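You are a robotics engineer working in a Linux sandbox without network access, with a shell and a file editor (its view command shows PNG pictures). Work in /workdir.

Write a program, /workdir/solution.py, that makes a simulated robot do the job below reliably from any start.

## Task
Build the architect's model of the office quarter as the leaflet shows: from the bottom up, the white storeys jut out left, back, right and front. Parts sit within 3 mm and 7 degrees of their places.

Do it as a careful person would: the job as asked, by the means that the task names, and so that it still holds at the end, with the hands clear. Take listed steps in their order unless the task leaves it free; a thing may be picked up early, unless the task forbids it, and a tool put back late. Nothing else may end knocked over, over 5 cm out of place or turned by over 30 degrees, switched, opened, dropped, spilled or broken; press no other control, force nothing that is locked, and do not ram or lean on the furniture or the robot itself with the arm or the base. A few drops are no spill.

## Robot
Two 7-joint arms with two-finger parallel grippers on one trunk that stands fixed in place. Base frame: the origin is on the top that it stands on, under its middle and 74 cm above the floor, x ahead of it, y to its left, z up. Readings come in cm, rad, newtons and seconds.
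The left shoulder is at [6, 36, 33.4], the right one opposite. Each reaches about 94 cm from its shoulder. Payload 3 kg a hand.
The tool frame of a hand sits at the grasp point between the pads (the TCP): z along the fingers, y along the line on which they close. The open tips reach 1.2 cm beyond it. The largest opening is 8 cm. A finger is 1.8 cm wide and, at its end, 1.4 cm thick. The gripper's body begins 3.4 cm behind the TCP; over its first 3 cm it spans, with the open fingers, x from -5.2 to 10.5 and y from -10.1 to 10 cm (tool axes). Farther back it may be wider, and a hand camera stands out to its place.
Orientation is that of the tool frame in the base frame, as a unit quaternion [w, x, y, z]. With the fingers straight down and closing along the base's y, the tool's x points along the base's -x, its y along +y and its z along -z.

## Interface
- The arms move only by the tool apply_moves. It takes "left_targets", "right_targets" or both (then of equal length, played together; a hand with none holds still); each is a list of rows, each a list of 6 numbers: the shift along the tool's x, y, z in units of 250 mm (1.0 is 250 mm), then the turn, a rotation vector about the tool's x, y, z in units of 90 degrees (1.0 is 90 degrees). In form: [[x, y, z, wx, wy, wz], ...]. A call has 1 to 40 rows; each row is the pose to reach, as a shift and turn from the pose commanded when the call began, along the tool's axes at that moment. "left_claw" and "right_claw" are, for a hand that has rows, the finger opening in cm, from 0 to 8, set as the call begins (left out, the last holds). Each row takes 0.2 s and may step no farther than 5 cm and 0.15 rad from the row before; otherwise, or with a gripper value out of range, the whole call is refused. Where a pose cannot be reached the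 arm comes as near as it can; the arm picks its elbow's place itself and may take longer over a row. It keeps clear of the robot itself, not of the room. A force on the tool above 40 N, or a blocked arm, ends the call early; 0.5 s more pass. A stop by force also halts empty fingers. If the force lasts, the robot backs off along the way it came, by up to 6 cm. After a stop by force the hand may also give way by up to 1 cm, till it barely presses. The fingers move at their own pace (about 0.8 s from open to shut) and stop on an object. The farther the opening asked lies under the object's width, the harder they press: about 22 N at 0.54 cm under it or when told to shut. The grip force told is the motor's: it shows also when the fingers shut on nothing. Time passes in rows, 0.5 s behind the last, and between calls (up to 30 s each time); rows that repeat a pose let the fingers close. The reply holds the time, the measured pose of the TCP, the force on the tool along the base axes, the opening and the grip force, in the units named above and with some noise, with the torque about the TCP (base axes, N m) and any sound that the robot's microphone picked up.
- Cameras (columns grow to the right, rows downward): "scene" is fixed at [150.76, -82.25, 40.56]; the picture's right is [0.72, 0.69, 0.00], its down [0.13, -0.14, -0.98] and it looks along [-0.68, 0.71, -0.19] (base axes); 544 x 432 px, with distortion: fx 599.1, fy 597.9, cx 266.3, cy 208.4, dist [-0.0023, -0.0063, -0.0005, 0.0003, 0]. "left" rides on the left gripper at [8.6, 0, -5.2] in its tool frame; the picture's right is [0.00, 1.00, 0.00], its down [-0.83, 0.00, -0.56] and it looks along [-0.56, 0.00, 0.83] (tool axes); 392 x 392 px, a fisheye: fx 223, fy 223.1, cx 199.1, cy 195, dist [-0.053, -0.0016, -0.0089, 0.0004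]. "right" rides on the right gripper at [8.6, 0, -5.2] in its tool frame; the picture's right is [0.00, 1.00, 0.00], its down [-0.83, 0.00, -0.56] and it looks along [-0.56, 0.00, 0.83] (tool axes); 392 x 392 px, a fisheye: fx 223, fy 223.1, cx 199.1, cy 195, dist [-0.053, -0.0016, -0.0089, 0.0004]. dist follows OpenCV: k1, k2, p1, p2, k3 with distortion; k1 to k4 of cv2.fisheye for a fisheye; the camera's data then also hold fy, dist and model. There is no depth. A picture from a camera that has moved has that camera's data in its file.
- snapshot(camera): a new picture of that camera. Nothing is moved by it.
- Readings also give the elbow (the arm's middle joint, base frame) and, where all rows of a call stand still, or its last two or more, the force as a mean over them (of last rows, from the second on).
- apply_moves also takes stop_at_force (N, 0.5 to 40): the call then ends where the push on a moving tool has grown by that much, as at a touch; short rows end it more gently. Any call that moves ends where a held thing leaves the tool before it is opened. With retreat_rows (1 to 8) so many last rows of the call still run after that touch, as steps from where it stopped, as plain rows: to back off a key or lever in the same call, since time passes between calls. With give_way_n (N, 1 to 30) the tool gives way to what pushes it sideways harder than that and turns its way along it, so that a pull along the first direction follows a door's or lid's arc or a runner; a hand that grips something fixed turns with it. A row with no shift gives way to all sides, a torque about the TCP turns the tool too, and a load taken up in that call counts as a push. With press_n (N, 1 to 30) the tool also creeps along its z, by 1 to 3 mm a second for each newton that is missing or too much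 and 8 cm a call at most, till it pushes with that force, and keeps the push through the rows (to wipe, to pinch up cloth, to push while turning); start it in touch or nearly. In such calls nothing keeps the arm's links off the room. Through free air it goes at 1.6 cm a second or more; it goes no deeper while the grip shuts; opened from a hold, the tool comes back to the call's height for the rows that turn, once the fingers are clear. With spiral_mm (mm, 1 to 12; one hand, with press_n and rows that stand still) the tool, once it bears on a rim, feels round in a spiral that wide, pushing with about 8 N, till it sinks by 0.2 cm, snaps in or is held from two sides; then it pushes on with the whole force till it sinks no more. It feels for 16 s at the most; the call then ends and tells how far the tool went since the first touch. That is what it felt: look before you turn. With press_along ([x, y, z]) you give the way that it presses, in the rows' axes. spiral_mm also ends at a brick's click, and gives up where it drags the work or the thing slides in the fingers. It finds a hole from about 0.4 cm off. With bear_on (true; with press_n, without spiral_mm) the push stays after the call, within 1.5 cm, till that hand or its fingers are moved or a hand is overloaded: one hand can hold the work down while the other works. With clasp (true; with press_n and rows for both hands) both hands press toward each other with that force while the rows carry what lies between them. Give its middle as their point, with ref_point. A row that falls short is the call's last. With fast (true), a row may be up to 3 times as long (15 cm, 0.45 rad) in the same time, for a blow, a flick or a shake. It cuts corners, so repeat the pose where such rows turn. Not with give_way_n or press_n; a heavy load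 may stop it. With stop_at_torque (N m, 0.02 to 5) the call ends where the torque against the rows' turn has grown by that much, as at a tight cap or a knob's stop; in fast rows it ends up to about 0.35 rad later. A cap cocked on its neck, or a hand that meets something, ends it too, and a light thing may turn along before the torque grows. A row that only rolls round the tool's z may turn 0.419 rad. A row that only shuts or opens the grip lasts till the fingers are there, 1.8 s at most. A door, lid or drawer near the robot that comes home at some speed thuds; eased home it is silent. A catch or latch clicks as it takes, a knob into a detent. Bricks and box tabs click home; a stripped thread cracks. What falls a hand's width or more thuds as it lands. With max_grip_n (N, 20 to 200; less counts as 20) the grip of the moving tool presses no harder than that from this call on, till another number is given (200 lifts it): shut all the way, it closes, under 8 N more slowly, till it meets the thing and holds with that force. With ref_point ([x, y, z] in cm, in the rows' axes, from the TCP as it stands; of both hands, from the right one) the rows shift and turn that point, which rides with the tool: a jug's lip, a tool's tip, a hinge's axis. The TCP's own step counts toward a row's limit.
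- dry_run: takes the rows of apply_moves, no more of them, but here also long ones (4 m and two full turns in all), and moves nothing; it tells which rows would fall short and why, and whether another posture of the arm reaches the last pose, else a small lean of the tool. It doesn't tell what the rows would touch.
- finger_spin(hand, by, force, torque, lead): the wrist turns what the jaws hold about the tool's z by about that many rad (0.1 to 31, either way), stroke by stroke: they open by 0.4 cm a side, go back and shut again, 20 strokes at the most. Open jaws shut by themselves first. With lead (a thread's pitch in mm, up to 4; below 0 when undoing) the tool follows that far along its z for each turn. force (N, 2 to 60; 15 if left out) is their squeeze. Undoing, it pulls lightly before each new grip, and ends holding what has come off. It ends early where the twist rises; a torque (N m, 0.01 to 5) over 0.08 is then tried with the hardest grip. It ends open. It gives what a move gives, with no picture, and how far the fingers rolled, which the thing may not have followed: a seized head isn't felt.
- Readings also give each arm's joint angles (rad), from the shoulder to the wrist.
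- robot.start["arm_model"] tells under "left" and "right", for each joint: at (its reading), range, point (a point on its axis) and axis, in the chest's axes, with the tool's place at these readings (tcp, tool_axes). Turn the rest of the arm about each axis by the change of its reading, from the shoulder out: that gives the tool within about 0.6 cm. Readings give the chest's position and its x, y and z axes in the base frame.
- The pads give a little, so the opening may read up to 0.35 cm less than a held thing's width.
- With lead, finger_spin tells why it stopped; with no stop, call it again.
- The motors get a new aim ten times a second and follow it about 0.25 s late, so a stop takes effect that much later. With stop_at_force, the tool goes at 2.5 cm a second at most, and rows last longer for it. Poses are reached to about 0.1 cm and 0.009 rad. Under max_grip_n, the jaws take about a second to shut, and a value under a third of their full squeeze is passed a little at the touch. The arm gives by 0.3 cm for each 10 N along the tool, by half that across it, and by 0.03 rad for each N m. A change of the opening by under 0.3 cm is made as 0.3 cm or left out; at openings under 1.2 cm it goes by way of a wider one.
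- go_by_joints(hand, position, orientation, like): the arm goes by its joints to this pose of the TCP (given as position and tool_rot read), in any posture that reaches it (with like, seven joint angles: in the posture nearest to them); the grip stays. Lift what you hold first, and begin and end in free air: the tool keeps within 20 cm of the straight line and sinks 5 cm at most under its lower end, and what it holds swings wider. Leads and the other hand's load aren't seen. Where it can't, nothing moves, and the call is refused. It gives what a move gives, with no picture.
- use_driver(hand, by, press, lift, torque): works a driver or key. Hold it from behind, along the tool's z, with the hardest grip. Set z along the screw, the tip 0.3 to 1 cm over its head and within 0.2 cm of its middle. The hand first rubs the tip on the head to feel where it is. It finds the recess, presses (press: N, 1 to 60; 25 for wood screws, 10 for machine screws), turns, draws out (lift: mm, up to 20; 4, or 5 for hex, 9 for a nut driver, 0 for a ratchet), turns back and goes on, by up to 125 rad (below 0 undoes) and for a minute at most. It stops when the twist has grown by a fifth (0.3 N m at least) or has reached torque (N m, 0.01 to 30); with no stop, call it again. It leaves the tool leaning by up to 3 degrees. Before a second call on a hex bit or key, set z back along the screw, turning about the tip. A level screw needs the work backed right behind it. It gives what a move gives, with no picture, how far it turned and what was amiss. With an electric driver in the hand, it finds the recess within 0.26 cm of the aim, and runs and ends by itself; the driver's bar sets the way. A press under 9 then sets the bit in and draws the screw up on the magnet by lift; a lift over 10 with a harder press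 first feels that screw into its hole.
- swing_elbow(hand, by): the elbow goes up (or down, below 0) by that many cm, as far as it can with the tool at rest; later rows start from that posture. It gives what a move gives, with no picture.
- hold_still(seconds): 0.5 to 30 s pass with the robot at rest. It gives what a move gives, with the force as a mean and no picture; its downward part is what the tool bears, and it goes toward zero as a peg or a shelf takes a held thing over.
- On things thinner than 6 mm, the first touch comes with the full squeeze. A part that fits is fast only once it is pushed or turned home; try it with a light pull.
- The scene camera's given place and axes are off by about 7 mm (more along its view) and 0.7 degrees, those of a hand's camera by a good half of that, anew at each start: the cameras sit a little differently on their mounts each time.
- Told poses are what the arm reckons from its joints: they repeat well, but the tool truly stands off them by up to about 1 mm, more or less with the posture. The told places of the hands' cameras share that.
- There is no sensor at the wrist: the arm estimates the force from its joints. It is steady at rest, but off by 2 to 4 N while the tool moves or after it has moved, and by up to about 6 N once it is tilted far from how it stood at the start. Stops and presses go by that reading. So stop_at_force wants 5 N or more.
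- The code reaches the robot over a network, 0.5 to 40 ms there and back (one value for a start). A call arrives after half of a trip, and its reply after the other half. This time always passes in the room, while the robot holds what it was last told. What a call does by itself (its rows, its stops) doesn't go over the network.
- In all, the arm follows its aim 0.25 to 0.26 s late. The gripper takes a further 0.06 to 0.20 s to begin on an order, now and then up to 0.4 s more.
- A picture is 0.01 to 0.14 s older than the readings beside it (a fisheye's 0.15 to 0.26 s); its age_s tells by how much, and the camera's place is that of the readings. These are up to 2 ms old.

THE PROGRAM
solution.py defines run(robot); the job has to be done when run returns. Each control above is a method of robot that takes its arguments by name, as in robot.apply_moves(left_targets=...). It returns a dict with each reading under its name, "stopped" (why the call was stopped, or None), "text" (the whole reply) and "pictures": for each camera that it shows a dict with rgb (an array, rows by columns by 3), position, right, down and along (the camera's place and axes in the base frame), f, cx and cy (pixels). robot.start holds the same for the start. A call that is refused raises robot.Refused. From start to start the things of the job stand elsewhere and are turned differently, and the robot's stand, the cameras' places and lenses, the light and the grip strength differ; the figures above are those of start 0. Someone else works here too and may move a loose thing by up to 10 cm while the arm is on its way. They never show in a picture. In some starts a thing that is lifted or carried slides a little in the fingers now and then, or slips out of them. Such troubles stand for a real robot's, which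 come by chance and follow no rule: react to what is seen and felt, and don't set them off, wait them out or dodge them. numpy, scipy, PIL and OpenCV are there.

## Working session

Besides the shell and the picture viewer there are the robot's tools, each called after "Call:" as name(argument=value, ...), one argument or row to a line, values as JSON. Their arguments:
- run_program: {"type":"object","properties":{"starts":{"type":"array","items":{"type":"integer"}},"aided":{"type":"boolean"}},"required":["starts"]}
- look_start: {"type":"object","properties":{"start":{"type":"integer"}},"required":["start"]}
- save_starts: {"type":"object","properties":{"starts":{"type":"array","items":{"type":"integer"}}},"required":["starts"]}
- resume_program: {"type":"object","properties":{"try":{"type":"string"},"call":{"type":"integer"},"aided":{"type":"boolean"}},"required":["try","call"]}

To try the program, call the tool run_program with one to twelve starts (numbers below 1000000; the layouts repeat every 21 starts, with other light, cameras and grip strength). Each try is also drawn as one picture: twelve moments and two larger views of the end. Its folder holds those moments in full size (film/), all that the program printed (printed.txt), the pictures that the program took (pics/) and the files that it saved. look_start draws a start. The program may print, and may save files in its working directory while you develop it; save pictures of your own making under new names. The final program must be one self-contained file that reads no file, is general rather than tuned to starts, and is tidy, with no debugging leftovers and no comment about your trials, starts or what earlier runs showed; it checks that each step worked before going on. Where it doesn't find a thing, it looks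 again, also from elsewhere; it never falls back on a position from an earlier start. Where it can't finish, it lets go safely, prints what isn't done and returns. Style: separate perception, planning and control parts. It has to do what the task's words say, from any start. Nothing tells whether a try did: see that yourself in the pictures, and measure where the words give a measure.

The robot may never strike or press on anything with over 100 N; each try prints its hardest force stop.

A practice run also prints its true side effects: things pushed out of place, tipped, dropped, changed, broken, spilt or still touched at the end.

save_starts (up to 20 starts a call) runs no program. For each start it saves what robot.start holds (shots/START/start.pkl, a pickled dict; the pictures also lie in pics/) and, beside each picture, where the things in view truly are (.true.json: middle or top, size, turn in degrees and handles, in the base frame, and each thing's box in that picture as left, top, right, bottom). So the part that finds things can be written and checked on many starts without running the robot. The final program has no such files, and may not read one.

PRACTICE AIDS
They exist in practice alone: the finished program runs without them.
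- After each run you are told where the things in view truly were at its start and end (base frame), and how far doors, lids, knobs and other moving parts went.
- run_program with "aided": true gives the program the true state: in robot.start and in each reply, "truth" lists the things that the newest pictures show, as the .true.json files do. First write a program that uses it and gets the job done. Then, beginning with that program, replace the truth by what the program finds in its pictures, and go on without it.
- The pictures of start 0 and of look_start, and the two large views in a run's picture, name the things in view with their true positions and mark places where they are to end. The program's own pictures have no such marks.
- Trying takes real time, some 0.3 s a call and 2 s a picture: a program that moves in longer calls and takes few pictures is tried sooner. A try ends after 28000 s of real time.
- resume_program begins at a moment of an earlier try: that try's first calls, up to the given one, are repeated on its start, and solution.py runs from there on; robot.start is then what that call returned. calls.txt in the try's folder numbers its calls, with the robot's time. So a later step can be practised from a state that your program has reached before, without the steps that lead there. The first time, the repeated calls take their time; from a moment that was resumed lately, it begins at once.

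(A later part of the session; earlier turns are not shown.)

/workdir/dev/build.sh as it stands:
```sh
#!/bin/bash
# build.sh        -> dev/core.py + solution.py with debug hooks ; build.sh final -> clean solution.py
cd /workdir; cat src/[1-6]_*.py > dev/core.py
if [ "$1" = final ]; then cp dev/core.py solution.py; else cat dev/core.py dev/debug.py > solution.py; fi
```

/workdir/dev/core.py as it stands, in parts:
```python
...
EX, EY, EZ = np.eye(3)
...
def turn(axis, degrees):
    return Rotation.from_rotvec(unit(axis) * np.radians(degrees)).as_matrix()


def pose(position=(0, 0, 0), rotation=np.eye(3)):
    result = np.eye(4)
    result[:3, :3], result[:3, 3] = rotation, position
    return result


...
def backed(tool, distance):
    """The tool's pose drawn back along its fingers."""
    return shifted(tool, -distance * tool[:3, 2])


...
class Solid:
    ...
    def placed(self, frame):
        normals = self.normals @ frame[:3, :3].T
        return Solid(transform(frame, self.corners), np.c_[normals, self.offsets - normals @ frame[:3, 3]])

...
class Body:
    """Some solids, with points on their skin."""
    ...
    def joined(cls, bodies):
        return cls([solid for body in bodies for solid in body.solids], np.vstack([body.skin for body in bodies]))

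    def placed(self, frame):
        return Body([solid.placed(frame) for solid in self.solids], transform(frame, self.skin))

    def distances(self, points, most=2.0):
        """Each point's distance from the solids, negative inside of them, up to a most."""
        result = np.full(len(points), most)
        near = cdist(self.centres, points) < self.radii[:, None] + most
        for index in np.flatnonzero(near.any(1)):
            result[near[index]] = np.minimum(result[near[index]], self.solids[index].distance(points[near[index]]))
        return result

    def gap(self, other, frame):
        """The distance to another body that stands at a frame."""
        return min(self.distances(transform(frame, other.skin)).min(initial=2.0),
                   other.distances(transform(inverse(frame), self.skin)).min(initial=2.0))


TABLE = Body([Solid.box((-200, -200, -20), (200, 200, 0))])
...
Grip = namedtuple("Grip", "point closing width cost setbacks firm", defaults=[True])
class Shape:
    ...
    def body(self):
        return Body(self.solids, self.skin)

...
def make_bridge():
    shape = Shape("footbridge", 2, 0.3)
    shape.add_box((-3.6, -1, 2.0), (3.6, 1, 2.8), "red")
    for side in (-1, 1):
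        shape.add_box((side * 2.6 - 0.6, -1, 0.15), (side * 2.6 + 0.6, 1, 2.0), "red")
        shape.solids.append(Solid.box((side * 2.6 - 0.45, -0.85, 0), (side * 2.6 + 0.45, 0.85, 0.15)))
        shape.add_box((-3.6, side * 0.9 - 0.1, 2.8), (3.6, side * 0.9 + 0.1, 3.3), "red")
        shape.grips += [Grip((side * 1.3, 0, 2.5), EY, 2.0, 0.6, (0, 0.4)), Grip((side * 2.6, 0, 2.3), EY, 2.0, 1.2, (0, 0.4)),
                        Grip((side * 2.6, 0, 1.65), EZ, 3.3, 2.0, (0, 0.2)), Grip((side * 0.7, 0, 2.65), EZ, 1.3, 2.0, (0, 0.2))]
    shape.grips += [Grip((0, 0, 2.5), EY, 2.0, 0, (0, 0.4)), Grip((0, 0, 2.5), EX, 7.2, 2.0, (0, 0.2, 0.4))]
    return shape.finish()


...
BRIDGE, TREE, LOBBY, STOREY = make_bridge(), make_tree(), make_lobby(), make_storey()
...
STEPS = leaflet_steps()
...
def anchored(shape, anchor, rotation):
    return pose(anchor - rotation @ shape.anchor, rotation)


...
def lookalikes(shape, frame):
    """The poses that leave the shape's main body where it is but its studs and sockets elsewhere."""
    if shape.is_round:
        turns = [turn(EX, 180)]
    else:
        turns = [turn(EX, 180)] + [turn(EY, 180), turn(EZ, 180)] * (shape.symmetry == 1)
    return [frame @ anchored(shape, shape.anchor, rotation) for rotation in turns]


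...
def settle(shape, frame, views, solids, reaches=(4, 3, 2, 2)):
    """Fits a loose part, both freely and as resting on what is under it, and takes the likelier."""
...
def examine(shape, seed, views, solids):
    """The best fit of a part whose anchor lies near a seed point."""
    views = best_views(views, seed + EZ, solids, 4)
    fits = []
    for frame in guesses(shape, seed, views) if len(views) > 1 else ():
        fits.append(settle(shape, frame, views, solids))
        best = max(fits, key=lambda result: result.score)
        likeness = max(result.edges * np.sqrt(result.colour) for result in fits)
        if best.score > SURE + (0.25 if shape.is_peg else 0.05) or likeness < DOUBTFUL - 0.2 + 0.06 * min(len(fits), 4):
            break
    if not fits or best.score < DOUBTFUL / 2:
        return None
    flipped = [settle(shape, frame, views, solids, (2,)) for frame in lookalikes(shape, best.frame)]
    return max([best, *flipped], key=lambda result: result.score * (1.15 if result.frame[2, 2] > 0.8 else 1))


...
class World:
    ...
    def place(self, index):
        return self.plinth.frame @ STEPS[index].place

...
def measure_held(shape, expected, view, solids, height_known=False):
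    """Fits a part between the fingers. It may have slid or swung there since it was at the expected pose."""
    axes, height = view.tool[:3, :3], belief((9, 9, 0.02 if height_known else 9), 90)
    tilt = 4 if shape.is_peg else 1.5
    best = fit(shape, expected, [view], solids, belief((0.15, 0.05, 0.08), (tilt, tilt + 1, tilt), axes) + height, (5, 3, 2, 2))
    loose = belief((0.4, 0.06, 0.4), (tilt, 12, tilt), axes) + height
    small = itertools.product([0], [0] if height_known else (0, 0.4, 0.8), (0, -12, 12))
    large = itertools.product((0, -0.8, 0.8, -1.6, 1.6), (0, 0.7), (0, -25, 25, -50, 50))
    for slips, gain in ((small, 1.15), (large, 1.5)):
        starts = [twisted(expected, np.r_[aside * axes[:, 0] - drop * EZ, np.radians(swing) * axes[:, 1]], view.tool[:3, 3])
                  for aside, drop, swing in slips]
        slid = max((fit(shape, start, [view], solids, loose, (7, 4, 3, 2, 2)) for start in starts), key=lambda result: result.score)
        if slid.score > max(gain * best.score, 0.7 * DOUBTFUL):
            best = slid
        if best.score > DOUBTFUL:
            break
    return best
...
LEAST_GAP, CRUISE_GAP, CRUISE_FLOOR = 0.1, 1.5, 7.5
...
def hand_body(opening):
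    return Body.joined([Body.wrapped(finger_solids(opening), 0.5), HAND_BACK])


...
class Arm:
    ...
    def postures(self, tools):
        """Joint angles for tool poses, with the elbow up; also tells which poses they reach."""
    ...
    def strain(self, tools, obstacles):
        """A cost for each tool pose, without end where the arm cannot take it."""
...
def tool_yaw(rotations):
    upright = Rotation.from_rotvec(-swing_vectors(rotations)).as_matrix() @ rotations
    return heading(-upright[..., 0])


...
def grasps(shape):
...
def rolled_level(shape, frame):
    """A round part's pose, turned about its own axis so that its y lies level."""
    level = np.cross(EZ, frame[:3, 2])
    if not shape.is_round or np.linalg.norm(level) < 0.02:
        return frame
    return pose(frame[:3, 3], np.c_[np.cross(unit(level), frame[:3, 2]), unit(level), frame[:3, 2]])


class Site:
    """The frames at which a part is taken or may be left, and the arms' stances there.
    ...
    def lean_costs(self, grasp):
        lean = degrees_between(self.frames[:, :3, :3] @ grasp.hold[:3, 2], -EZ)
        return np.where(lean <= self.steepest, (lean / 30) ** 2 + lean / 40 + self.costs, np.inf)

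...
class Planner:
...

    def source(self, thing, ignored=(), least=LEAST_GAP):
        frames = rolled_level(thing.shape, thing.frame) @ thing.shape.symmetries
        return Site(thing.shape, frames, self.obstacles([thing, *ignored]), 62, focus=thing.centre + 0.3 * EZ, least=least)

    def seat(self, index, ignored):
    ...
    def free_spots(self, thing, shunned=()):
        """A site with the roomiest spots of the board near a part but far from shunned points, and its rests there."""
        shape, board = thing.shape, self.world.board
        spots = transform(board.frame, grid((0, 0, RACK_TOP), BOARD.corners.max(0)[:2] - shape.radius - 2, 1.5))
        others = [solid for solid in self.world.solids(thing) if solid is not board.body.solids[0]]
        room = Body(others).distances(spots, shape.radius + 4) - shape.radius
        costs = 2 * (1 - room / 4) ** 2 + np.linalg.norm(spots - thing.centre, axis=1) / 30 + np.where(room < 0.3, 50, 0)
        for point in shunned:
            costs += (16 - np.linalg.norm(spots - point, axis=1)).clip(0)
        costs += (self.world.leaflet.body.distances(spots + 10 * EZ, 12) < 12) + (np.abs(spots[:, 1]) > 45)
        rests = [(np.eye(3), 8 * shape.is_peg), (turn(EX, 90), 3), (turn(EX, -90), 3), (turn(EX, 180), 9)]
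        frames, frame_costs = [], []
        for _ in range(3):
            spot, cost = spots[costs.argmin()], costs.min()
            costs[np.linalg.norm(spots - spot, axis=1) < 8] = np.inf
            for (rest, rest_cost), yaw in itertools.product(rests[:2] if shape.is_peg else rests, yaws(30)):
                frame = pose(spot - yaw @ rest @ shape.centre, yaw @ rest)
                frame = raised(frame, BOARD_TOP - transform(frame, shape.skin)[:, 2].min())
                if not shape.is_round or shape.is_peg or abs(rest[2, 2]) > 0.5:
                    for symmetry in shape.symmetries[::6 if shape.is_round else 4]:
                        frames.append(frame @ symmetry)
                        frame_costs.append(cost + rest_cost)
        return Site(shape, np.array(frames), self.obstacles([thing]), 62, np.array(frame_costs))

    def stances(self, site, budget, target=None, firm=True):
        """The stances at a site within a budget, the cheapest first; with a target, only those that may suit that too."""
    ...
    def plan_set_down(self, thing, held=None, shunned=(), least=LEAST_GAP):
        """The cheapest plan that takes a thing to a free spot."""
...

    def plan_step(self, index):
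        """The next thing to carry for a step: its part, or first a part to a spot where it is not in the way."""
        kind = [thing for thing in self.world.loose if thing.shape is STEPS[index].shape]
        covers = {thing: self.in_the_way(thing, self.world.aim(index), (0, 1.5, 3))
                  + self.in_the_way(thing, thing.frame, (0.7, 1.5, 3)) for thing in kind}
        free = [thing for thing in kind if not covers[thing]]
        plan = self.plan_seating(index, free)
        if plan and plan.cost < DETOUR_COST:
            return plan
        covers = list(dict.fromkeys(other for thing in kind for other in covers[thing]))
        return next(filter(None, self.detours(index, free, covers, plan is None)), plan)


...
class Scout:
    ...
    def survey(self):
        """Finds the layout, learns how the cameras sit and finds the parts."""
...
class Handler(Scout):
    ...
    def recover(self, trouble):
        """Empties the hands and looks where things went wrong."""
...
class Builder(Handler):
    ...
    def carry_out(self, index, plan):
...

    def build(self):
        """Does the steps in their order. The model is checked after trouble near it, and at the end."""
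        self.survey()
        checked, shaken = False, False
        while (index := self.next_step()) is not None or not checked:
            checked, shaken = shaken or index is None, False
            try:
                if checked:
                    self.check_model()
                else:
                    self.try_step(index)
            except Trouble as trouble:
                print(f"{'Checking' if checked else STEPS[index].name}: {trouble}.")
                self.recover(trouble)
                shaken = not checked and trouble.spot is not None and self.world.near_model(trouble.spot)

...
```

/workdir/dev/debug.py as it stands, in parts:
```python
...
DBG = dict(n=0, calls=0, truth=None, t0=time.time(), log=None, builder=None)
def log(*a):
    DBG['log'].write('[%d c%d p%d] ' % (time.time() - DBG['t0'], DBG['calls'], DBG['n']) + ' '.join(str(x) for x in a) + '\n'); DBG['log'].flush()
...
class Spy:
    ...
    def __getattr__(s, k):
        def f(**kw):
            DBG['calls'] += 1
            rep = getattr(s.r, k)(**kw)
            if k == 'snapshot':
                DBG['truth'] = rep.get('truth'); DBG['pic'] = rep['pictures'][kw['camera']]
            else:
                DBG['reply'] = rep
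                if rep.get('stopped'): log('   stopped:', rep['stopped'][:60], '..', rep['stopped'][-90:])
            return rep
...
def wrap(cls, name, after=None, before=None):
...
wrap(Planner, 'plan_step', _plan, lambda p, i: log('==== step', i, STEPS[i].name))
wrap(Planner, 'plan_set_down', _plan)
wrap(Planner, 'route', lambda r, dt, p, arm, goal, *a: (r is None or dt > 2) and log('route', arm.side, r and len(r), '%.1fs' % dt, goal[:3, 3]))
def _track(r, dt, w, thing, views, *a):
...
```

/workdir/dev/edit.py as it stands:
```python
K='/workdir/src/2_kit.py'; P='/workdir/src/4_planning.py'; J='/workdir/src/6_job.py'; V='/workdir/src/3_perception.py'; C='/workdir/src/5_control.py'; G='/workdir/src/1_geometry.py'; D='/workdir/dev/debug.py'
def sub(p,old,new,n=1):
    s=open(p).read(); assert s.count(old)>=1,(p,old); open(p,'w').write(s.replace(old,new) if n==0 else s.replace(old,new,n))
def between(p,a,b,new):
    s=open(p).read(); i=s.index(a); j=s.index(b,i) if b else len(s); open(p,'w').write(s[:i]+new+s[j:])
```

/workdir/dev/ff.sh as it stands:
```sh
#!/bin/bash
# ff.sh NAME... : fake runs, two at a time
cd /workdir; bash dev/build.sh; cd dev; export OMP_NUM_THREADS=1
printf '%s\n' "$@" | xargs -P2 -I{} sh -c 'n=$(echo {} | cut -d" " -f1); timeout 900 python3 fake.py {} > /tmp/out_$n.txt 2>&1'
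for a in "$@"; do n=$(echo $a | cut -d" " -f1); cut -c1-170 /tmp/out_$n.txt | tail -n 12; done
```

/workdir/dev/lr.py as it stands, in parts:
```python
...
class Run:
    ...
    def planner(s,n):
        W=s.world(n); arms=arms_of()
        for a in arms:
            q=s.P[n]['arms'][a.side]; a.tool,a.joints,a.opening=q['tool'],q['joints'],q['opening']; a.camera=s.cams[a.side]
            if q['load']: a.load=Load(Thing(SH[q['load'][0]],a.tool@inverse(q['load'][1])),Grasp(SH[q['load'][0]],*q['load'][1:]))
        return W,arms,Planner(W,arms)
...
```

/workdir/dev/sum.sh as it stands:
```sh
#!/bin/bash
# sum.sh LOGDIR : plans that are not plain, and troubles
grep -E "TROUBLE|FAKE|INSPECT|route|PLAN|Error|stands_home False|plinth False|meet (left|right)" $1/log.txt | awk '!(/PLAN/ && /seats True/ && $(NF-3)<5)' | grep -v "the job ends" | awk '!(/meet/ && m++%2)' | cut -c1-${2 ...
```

```bash
cd /workdir/dev && cat > t_x.py <<'E'
from lr import *
r=Run('/tmp/fake_008_start8'); W,arms,P=r.planner(56)
t=[t for t in W.loose if t.shape is BRIDGE][0]
S=P.source(t); a=arms[0]
for g in grasps(BRIDGE):
    if g.width>7 and np.isfinite(S.lean_costs(g)).any():
        for v in np.flatnonzero(np.isfinite(S.lean_costs(g))):
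            tool=S.frames[v]@g.hold
            if v or tool[0,2]>.1: continue
            print(g.fits,g.hold[:3,3],tool[:3,2].round(2),'yaw %.0f'%tool_yaw(tool[:3,:3]),[round(b.gap(hand_body(7.8),tool),2) for b in (TABLE,W.board.body,W.leaflet.body)],a.strain(np.array([tool,backed(tool,7)]),S.obstacles).round(1).tolist(),a.postures(tool[None])[0].round(1))
E
OMP_NUM_THREADS=1 python3 t_x.py | head -50; grep footbridge ../layouts.txt
```

```text
True [0.    0.165 2.214] [-0.86  0.02 -0.5 ] yaw 179 [np.float64(-5.9), np.float64(-0.42), np.float64(1.83)] [0.7, 0.8] [[-0.   0.5 -0.   2.5 -0.   1.2 -3.1]]
True [0.    0.265 2.041] [-0.86  0.02 -0.5 ] yaw 179 [np.float64(-5.8), np.float64(-0.44), np.float64(2.0)] [0.7, 0.8] [[-0.   0.5 -0.   2.5 -0.   1.2 -3.1]]
True [0.    0.365 1.868] [-0.86  0.02 -0.5 ] yaw 179 [np.float64(-5.7), np.float64(-0.36), np.float64(2.0)] [0.7, 0.8] [[-0.   0.5 -0.   2.5 -0.   1.2 -3.2]]
True [0.    0.233 2.267] [-0.7   0.01 -0.71] yaw 179 [np.float64(-3.15), np.float64(-0.37), np.float64(1.14)] [1.3, 0.8] [[-0.   0.4 -0.   2.7 -0.   0.9 -3.2]]
True [0.    0.375 2.125] [-0.7   0.01 -0.71] yaw 179 [np.float64(-3.01), np.float64(-0.45), np.float64(1.34)] [1.3, 0.8] [[-0.   0.4 -0.   2.7 -0.   0.9 -3.2]]
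True [0.    0.516 1.984] [-0.7   0.01 -0.71] yaw 179 [np.float64(-2.86), np.float64(-0.32), np.float64(1.53)] [1.3, 0.8] [[-0.   0.4 -0.   2.7 -0.   0.9 -3.2]]
True [0.    0.286 2.335] [-0.5   0.01 -0.87] yaw 179 [np.float64(-0.23), np.float64(-0.38), np.float64(0.27)] [2.6, 2.2] [[-0.   0.3 -0.   2.9 -0.   0.5 -3.2]]
True [0.    0.459 2.235] [-0.5   0.01 -0.87] yaw 179 [np.float64(-0.06), np.float64(-0.37), np.float64(0.44)] [2.6, 2.1] [[-0.   0.3 -0.   2.9 -0.   0.5 -3.2]]
True [0.    0.632 2.135] [-0.5   0.01 -0.87] yaw 179 [np.float64(0.12), np.float64(-0.21), np.float64(0.62)] [2.6, 2.1] [[-0.   0.2 -0.   2.9 -0.   0.6 -3.2]]
True [0.    0.319 2.415] [-0.25  0.   -0.97] yaw 179 [np.float64(-0.1), np.float64(2.0), np.float64(-0.75)] [inf, inf] [[-0.   0.2 -0.   3.  -0.1  0.2 -3.1]]
True [0.    0.512 2.363] [-0.25  0.   -0.97] yaw 179 [np.float64(0.09), np.float64(2.0), np.float64(-0.61)] [inf, inf] [[-0.   0.2 -0.   3.  -0.1  0.2 -3.1]]
True [0.    0.705 2.311] [-0.25  0.   -0.97] yaw 179 [np.float64(0.29), np.float64(2.0), np.float64(-0.47)] [inf, inf] [[-0.   0.2 -0.   3.  -0.1  0.2 -3.1]]
True [0.   0.33 2.5 ] [ 0. -0. -1.] yaw 179 [np.float64(0.1), np.float64(2.0), np.float64(-0.85)] [inf, inf] [[-0.1  0.3  0.   3.1  0.  -0.3 -3.2]]
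True [0.   0.53 2.5 ] [ 0. -0. -1.] yaw 179 [np.float64(0.3), np.float64(2.0), np.float64(-0.85)] [inf, inf] [[-0.1  0.3  0.   3.2  0.  -0.3 -3.2]]
True [0.   0.73 2.5 ] [ 0. -0. -1.] yaw 179 [np.float64(0.5), np.float64(2.0), np.float64(-0.85)] [inf, inf] [[-0.1  0.3  0.   3.2  0.  -0.3 -3.2]]
True [0.   0.33 2.5 ] [ 0. -0. -1.] yaw -1 [np.float64(0.1), np.float64(2.0), np.float64(-0.85)] [inf, inf] [[-0.1  0.3  0.   3.1  0.  -0.3 -0.1]]
True [0.   0.53 2.5 ] [ 0. -0. -1.] yaw -1 [np.float64(0.3), np.float64(2.0), np.float64(-0.85)] [inf, inf] [[-0.1  0.3  0.   3.2  0.  -0.3 -0.1]]
True [0.   0.73 2.5 ] [ 0. -0. -1.] yaw -1 [np.float64(0.5), np.float64(2.0), np.float64(-0.85)] [inf, inf] [[-0.1  0.3  0.   3.2  0.  -0.3 -0.1]]
True [0.    0.319 2.415] [-0.25  0.   -0.97] yaw -1 [np.float64(-0.1), np.float64(2.0), np.float64(-0.75)] [inf, inf] [[-0.   0.2 -0.   3.  -0.1  0.2 -0. ]]
True [0.    0.512 2.363] [-0.25  0.   -0.97] yaw -1 [np.float64(0.09), np.float64(2.0), np.float64(-0.61)] [inf, inf] [[-0.   0.2 -0.   3.  -0.1  0.2 -0. ]]
True [0.    0.705 2.311] [-0.25  0.   -0.97] yaw -1 [np.float64(0.29), np.float64(2.0), np.float64(-0.47)] [inf, inf] [[-0.   0.2 -0.   3.  -0.1  0.2 -0. ]]
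True [0.    0.286 2.335] [-0.5   0.01 -0.87] yaw -1 [np.float64(-0.23), np.float64(1.25), np.float64(0.27)] [2.3, 1.9] [[-0.   0.3 -0.   2.9 -0.   0.5 -0. ]]
True [0.    0.459 2.235] [-0.5   0.01 -0.87] yaw -1 [np.float64(-0.06), np.float64(1.43), np.float64(0.44)] [2.3, 1.8] [[-0.   0.3 -0.   2.9 -0.   0.5 -0. ]]
True [0.    0.632 2.135] [-0.5   0.01 -0.87] yaw -1 [np.float64(0.12), np.float64(1.6), np.float64(0.62)] [2.3, 1.8] [[-0.   0.2 -0.   2.9 -0.   0.6 -0. ]]
True [0.    0.233 2.267] [-0.7   0.01 -0.71] yaw -1 [np.float64(-0.28), np.float64(-0.32), np.float64(1.14)] [1.0, 0.5] [[-0.   0.4 -0.   2.7 -0.   0.9 -0. ]]
True [0.    0.375 2.125] [-0.7   0.01 -0.71] yaw -1 [np.float64(-0.13), np.float64(-0.44), np.float64(1.34)] [1.0, 0.5] [[-0.   0.4 -0.   2.7 -0.   0.9 -0. ]]
True [0.    0.516 1.984] [-0.7   0.01 -0.71] yaw -1 [np.float64(0.01), np.float64(-0.3), np.float64(1.53)] [1.0, 0.5] [[-0.   0.4 -0.   2.7 -0.   0.9 -0. ]]
True [0.    0.165 2.214] [-0.86  0.02 -0.5 ] yaw -1 [np.float64(-1.46), np.float64(-0.39), np.float64(1.83)] [0.3, 0.1] [[-0.   0.5 -0.   2.5 -0.   1.2 -0. ]]
True [0.    0.265 2.041] [-0.86  0.02 -0.5 ] yaw -1 [np.float64(-1.36), np.float64(-0.29), np.float64(2.0)] [0.2, 0.1] [[-0.   0.5 -0.   2.5 -0.   1.2 -0. ]]
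True [0.    0.365 1.868] [-0.86  0.02 -0.5 ] yaw -1 [np.float64(-1.26), np.float64(-0.29), np.float64(2.0)] [0.2, 0.1] [[-0.   0.5 -0.   2.5 -0.   1.2 -0. ]]
   footbridge [42.2, 39.7, 2.6] [7.2, 2.0, 3.3] 76.0 0 [0.9, 4.2] 
   footbridge [40.9, 31.6, 2.6] [7.2, 2.0, 3.3] 33.0 0 [0.9, 4.2] 
   footbridge [38.8, 40.2, 2.6] [7.2, 2.0, 3.3] 128.0 0 [0.9, 4.2] 
   footbridge [39.3, 41.6, 2.6] [7.2, 2.0, 3.3] 98.0 0 [0.9, 4.2] 
   footbridge [38.0, 36.7, 2.2] [7.2, 2.0, 3.3] -6.0 10 [-0.1, 4.4] 
   footbridge [40.3, 35.0, 2.6] [7.2, 2.0, 3.3] 50.0 0 [0.9, 4.2] 
   footbridge [42.0, 42.0, 2.6] [7.2, 2.0, 3.3] -63.0 0 [0.9, 4.2] 
   footbridge [39.6, 35.7, 2.6] [7.2, 2.0, 3.3] -18.0 0 [0.9, 4.2] 
   footbridge [29.2, 37.0, 1.0] [7.2, 2.0, 3.3] 89.0 90 [0.0, 2.0] 
   footbridge [40.7, 30.8, 2.6] [7.2, 2.0, 3.3] -65.0 0 [0.9, 4.2] 
   footbridge [39.2, 30.2, 2.6] [7.2, 2.0, 3.3] -44.0 0 [0.9, 4.2] 
   footbridge [38.7, 38.7, 2.6] [7.2, 2.0, 3.3] 85.0 0 [0.9, 4.2] 
   footbridge [39.8, 45.4, 2.6] [7.2, 2.0, 3.3] 22.0 0 [0.9, 4.2] 
   footbridge [37.2, 39.2, 2.2] [7.2, 2.0, 3.3] -35.0 10 [-0.1, 4.4] 
   footbridge [39.7, 39.4, 2.6] [7.2, 2.0, 3.3] -93.0 0 [0.9, 4.2] 
   footbridge [41.4, 44.3, 2.6] [7.2, 2.0, 3.3] 103.0 0 [0.9, 4.2] 
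   footbridge [42.7, 38.0, 2.6] [7.2, 2.0, 3.3] 96.0 0 [0.9, 4.2] 
   footbridge [39.1, 33.1, 2.6] [7.2, 2.0, 3.3] -120.0 0 [0.9, 4.2] 
   footbridge [41.6, 40.0, 2.6] [7.2, 2.0, 3.3] -78.0 0 [0.9, 4.2] 
   footbridge [38.0, 40.3, 2.2] [7.2, 2.0, 3.3] -165.0 10 [-0.1, 4.4] 
```

```bash
cd /workdir/dev && python3 - <<'E'
from edit import *
sub(K,"EZ, 3.3, 2.0, (0, 0.2)), Grip((side * 0.7, 0, 2.65), EZ, 1.3, 2.0, (0, 0.2))]","EZ, 3.3, 2.0, (0.2, 0.7)), Grip((side * 0.7, 0, 2.65), EZ, 1.3, 2.0, (0.2, 0.7))]")
sub(K,"EX, 7.2, 2.0, (0, 0.2, 0.4))]","EX, 7.2, 2.0, (0, 0.4, 0.7))]")
sub(P,'''    def source(self, thing, ignored=(), least=LEAST_GAP):
        frames = rolled_level(thing.shape, thing.frame) @ thing.shape.symmetries
        return Site(thing.shape, frames, self.obstacles([thing, *ignored]), 62, focus=thing.centre + 0.3 * EZ, least=least)
''','''    def source(self, thing, ignored=(), least=LEAST_GAP, foreseen=()):
        frames = rolled_level(thing.shape, thing.frame) @ thing.shape.symmetries
        obstacles = Body.joined([self.obstacles([thing, *ignored]), *foreseen])
        return Site(thing.shape, frames, obstacles, 62, focus=thing.centre + 0.3 * EZ, least=least)
''')
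sub(P,'''        costs += (self.world.leaflet.body.distances(spots + 10 * EZ, 12) < 12) + (np.abs(spots[:, 1]) > 45)
''','''        costs += 2 - self.world.leaflet.body.distances(spots, 12) / 12 - self.world.plinth.body.distances(spots, 12) / 12
        costs += (np.abs(spots[:, 1]) > 45) + (spots[:, 0] < 40)
''')
sub(P,'''    def plan_step(self, index):
''','''    def plan_rescue(self, thing):
        """A plan that takes a part away if the growing model would shut it in; else None."""
        world = self.world
        if world.plinth.body.distances(thing.centre[None], 12)[0] >= 12:
            return None
        last = max(index for index, step in enumerate(STEPS) if step.shape is thing.shape)
        site = self.source(thing, world.loose, foreseen=[STEPS[index].shape.body.placed(world.place(index)) for index in range(last)])
        if any(self.stances(site, budget, firm=False) for budget in (0.5, 3, 7, 10)):
            return None
        return self.plan_set_down(thing)

    def plan_step(self, index):
''')
sub(J,'''        self.survey()
        checked, shaken''','''        self.survey()
        self.clear_surroundings()
        checked, shaken''')
sub(J,'''    def build(self):
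''','''    def clear_surroundings(self):
        """Moves the parts away that could not be taken once the model stands next to them."""
        for thing in list(self.world.loose):
            try:
                plan = thing in self.world.loose and self.planner.plan_rescue(thing)
                if plan:
                    self.carry_out(None, plan)
            except Trouble as trouble:
                print(f"Moving the {thing.shape.name}: {trouble}.")
                self.recover(trouble)

    def build(self):
''')
sub(D,"wrap(Planner, 'plan_set_down', _plan)","wrap(Planner, 'plan_set_down', _plan)\nwrap(Planner, 'plan_rescue', lambda r, dt, p, t: (r or dt > 1.5) and log('RESCUE', t.shape.name, bool(r), '%.1fs' % dt))")
E
sed -i 's/TROUBLE|FAKE/TROUBLE|RESCUE|FAKE/' sum.sh; bash ff.sh 008_start8 "008_start7 seed=5"; for n in 008_start8 008_start7; do echo "-- $n"; bash sum.sh /tmp/fake_$n 110 | grep -v "meet\|PLAN tree" | head -14; done
```

```text
solar roof: the solar roof would not go home.
The model is built.
178 s, 496 calls, 130 pictures
008_start8 seated 18 sim time 908
The model is built.
169 s, 453 calls, 119 pictures
008_start7 seated 18 sim time 830
-- 008_start8
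[45 c72 p30] PLAN footbridge cost 14.0 seats False 0.7s
[45 c72 p30] RESCUE footbridge True 2.0s
[55 c85 p33] PLAN wing floor cost 5.2 seats True 4.1s
[60 c98 p36] PLAN wing floor cost 6.3 seats True 2.6s
[65 c111 p39] PLAN solar roof cost 5.7 seats True 2.0s
[70 c150 p43] TROUBLE the solar roof would not go home [37.98 25.26  6.72]
[70 c150 p43] PLAN solar roof cost 3.1 seats False 0.0s
[95 c215 p62] PLAN footbridge cost 18.7 seats True 9.8s
-- 008_start7
[42 c67 p28] RESCUE footbridge False 2.5s
[45 c67 p28] PLAN none 0.3s
[109 c265 p74] PLAN none 0.3s
[112 c265 p74] PLAN none 1.1s
[159 c411 p107] PLAN spire cost 12.1 seats True 3.2s
```

```bash
cd /workdir/dev; grep -E "find solar" -A1 /tmp/fake_008_start8/log.txt | head -4 | cut -c1-150; grep -E "(track|held) solar" /tmp/fake_008_start8/log.txt | head -8 | cut -c1-170; grep -A3 "PLAN footbridge cost 18.7" /tmp/fake_008_start8/log.txt | cut -c1-150
```

```text
[23 c62 p25] find solar roof 1.5s 
      0.67 [43.51 49.75  0.91] lean 0.0 yaw 95.9 truth d [-0.1   0.76  0.01] tilt 0/0.0 dyaw 0.0
[48 c85 p33]   track solar roof score 0.64 (was 0.67) seen 78 moved [ 0.    0.    0.    0.03 -0.08 -0.03] truth d [-0.09  0.76  0.02] tilt 0/0.1 dyaw -0.0
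[55 c87 p34]   track solar roof score 0.64 (was 0.67) seen 110 moved [ 0.01  0.01  0.   -0.   -0.05 -0.01] truth d [-0.08  0.77  0.02] tilt 0/0.1 dyaw -0.0
[60 c100 p37]   track solar roof score 0.56 (was 0.67) seen 98 moved [ 0.    0.02 -0.    0.03 -0.08 -0.03] truth d [-0.08  0.79  0.01] tilt 0/0.2 dyaw -0.1
[66 c114 p40]   track solar roof score 0.62 (was 0.67) seen 100 moved [ 0.02 -0.04  0.    0.01  0.25  0.05] truth d [-0.07  0.73  0.02] tilt 0/0.1 dyaw 0.0
[68 c121 p41]   held solar roof score 0.76 moved(tool) [0.22 0.01 0.06] [-0.04 -0.09 -0.04] truth d [-0.   -0.51  0.01] tilt 0/0.1 dyaw 0.1
[68 c125 p42]   held solar roof score 0.69 moved(tool) [-0.01  0.   -0.01] [-0.06  0.11 -0.01] truth d [ 0.01 -0.51 -0.02] tilt 0/0.1 dyaw 0.0
[69 c129 p43]   held solar roof score 0.75 moved(tool) [ 0.01 -0.    0.  ] [-0.01 -0.04 -0.02] truth d [-0.   -0.49  0.02] tilt 0/0.1 dyaw 0.1
[70 c152 p44]   held solar roof score 0.75 moved(tool) [ 0.    0.   -0.02] [-0.05 -0.04 -0.01] truth d [0.43 0.25 0.02] tilt 0/0.1 dyaw 0.1
[95 c215 p62] PLAN footbridge cost 18.7 seats True 9.8s
      pick left c5.9 tcp [37.77 40.34  2.91] lean 15 yaw 90 w3.3 o5.1 hold [ 2.87 -0.99  1.65]
      drop right c1.5 tcp [49.04 18.5   4.41] lean 15 yaw 91 w2.0 o3.8 hold [0.09 0.   2.82] 
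      meet left c5.9 tcp [ 48.6 -12.   32. ] lean 50 yaw -161 w3.3 o5.1 hold [ 2.87 -0.99  1.65] 
```

```bash
cd /workdir/dev && python3 - <<'E'
from edit import *
sub(V,'''    """The poses that leave the shape's main body where it is but its studs and sockets elsewhere."""
    if shape.is_round:
        turns = [turn(EX, 180)]
    else:
        turns = [turn(EX, 180)] + [turn(EY, 180), turn(EZ, 180)] * (shape.symmetry == 1)
    return [frame @ anchored(shape, shape.anchor, rotation) for rotation in turns]
''','''    """The poses that leave most of the shape's edges where they are: turned over, or slid along its length."""
    turns = [turn(EX, 180)] + [turn(EY, 180), turn(EZ, 180)] * (shape.symmetry == 1)
    slides = [-0.7, 0.7] * (shape.symmetry in (1, 2))
    return [frame @ anchored(shape, shape.anchor, rotation) for rotation in turns] + [frame @ pose(EX * slide) for slide in slides]
''')
sub(V,"flipped = [settle(shape, frame, views, solids, (2,)) for frame in lookalikes(shape, best.frame)]\n    return max([best, *flipped]","others = [settle(shape, frame, views, solids, (3, 2)) for frame in lookalikes(shape, best.frame)]\n    return max([best, *others]")
sub(V,'''    small = itertools.product([0], [0] if height_known else (0, 0.4, 0.8), (0, -12, 12))
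''','''    small = [*itertools.product([0], [0] if height_known else (0, 0.4, 0.8), (0, -12, 12)), (-0.6, 0, 0), (0.6, 0, 0)]
''')
sub(V,"((small, 1.15), (large, 1.5))","((small, 1.15 if shape.is_round else 1.06), (large, 1.5))")
E
bash build.sh; export OMP_NUM_THREADS=1;  (python3 sv.py 009_start0 009_start1 009_start10 008_start0 > /tmp/a.txt & python3 sv.py 008_start7 008_start8 008_start10 008_start15 008_start16 > /tmp/b.txt; wait; cat /tmp/a.txt /tmp/b.txt | grep -v "^   tree" | cut -c1-100); bash ff.sh 008_start8 "009_start0 seed=2"
```

```text
009_start0 23 views 32s
   tower top 5s: 0.39 ok
009_start1 23 views 23s
009_start10 23 views 40s
   tower top 4s: 0.43 ok
   storey 18s: 0.50 ok; 0.49 ok; 0.48 ok; 0.46 ok
008_start0 25 views 27s
   tower top 6s: 0.41 ok
008_start7 25 views 46s
   wing floor 6s: 0.52 ok; 0.52 ok
   spire 19s: 0.41 ok; 0.36 at [ 30.1 -11.1   1.6] lean 101; 0.33 at [70.2 23.2  1. ] lean 107
008_start8 25 views 44s
   wing floor 13s: 0.48 ok; 0.47 ok
   spire 12s: 0.41 ok; 0.31 at [30.7 24.4  0.8] lean 87; 0.29 at [32.  38.9  0.6] lean 96
008_start10 25 views 30s
   tower top 6s: 0.45 ok
   storey 6s: 0.52 ok; 0.49 ok; 0.49 ok; 0.48 ok
008_start15 25 views 24s
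008_start16 25 views 30s
   tower top 7s: 0.39 ok
The model is built.
142 s, 431 calls, 116 pictures
008_start8 seated 18 sim time 792
The model is built.
133 s, 396 calls, 107 pictures
009_start0 seated 18 sim time 721
```

```bash
cd /workdir/dev && df -h /workdir | tail -n 1; du -sh ../runs; python3 - <<'E'
from edit import *
sub(D,"            DBG['calls'] += 1\n","            DBG['calls'] += 1\n            if DBG['calls'] > 800 or time.time() - DBG['t0'] > 6300: raise RuntimeError('debug limit')\n")
E
bash build.sh
```

```text
/dev/vda        252G  2.9G   79G   4% /
387M	../runs
```

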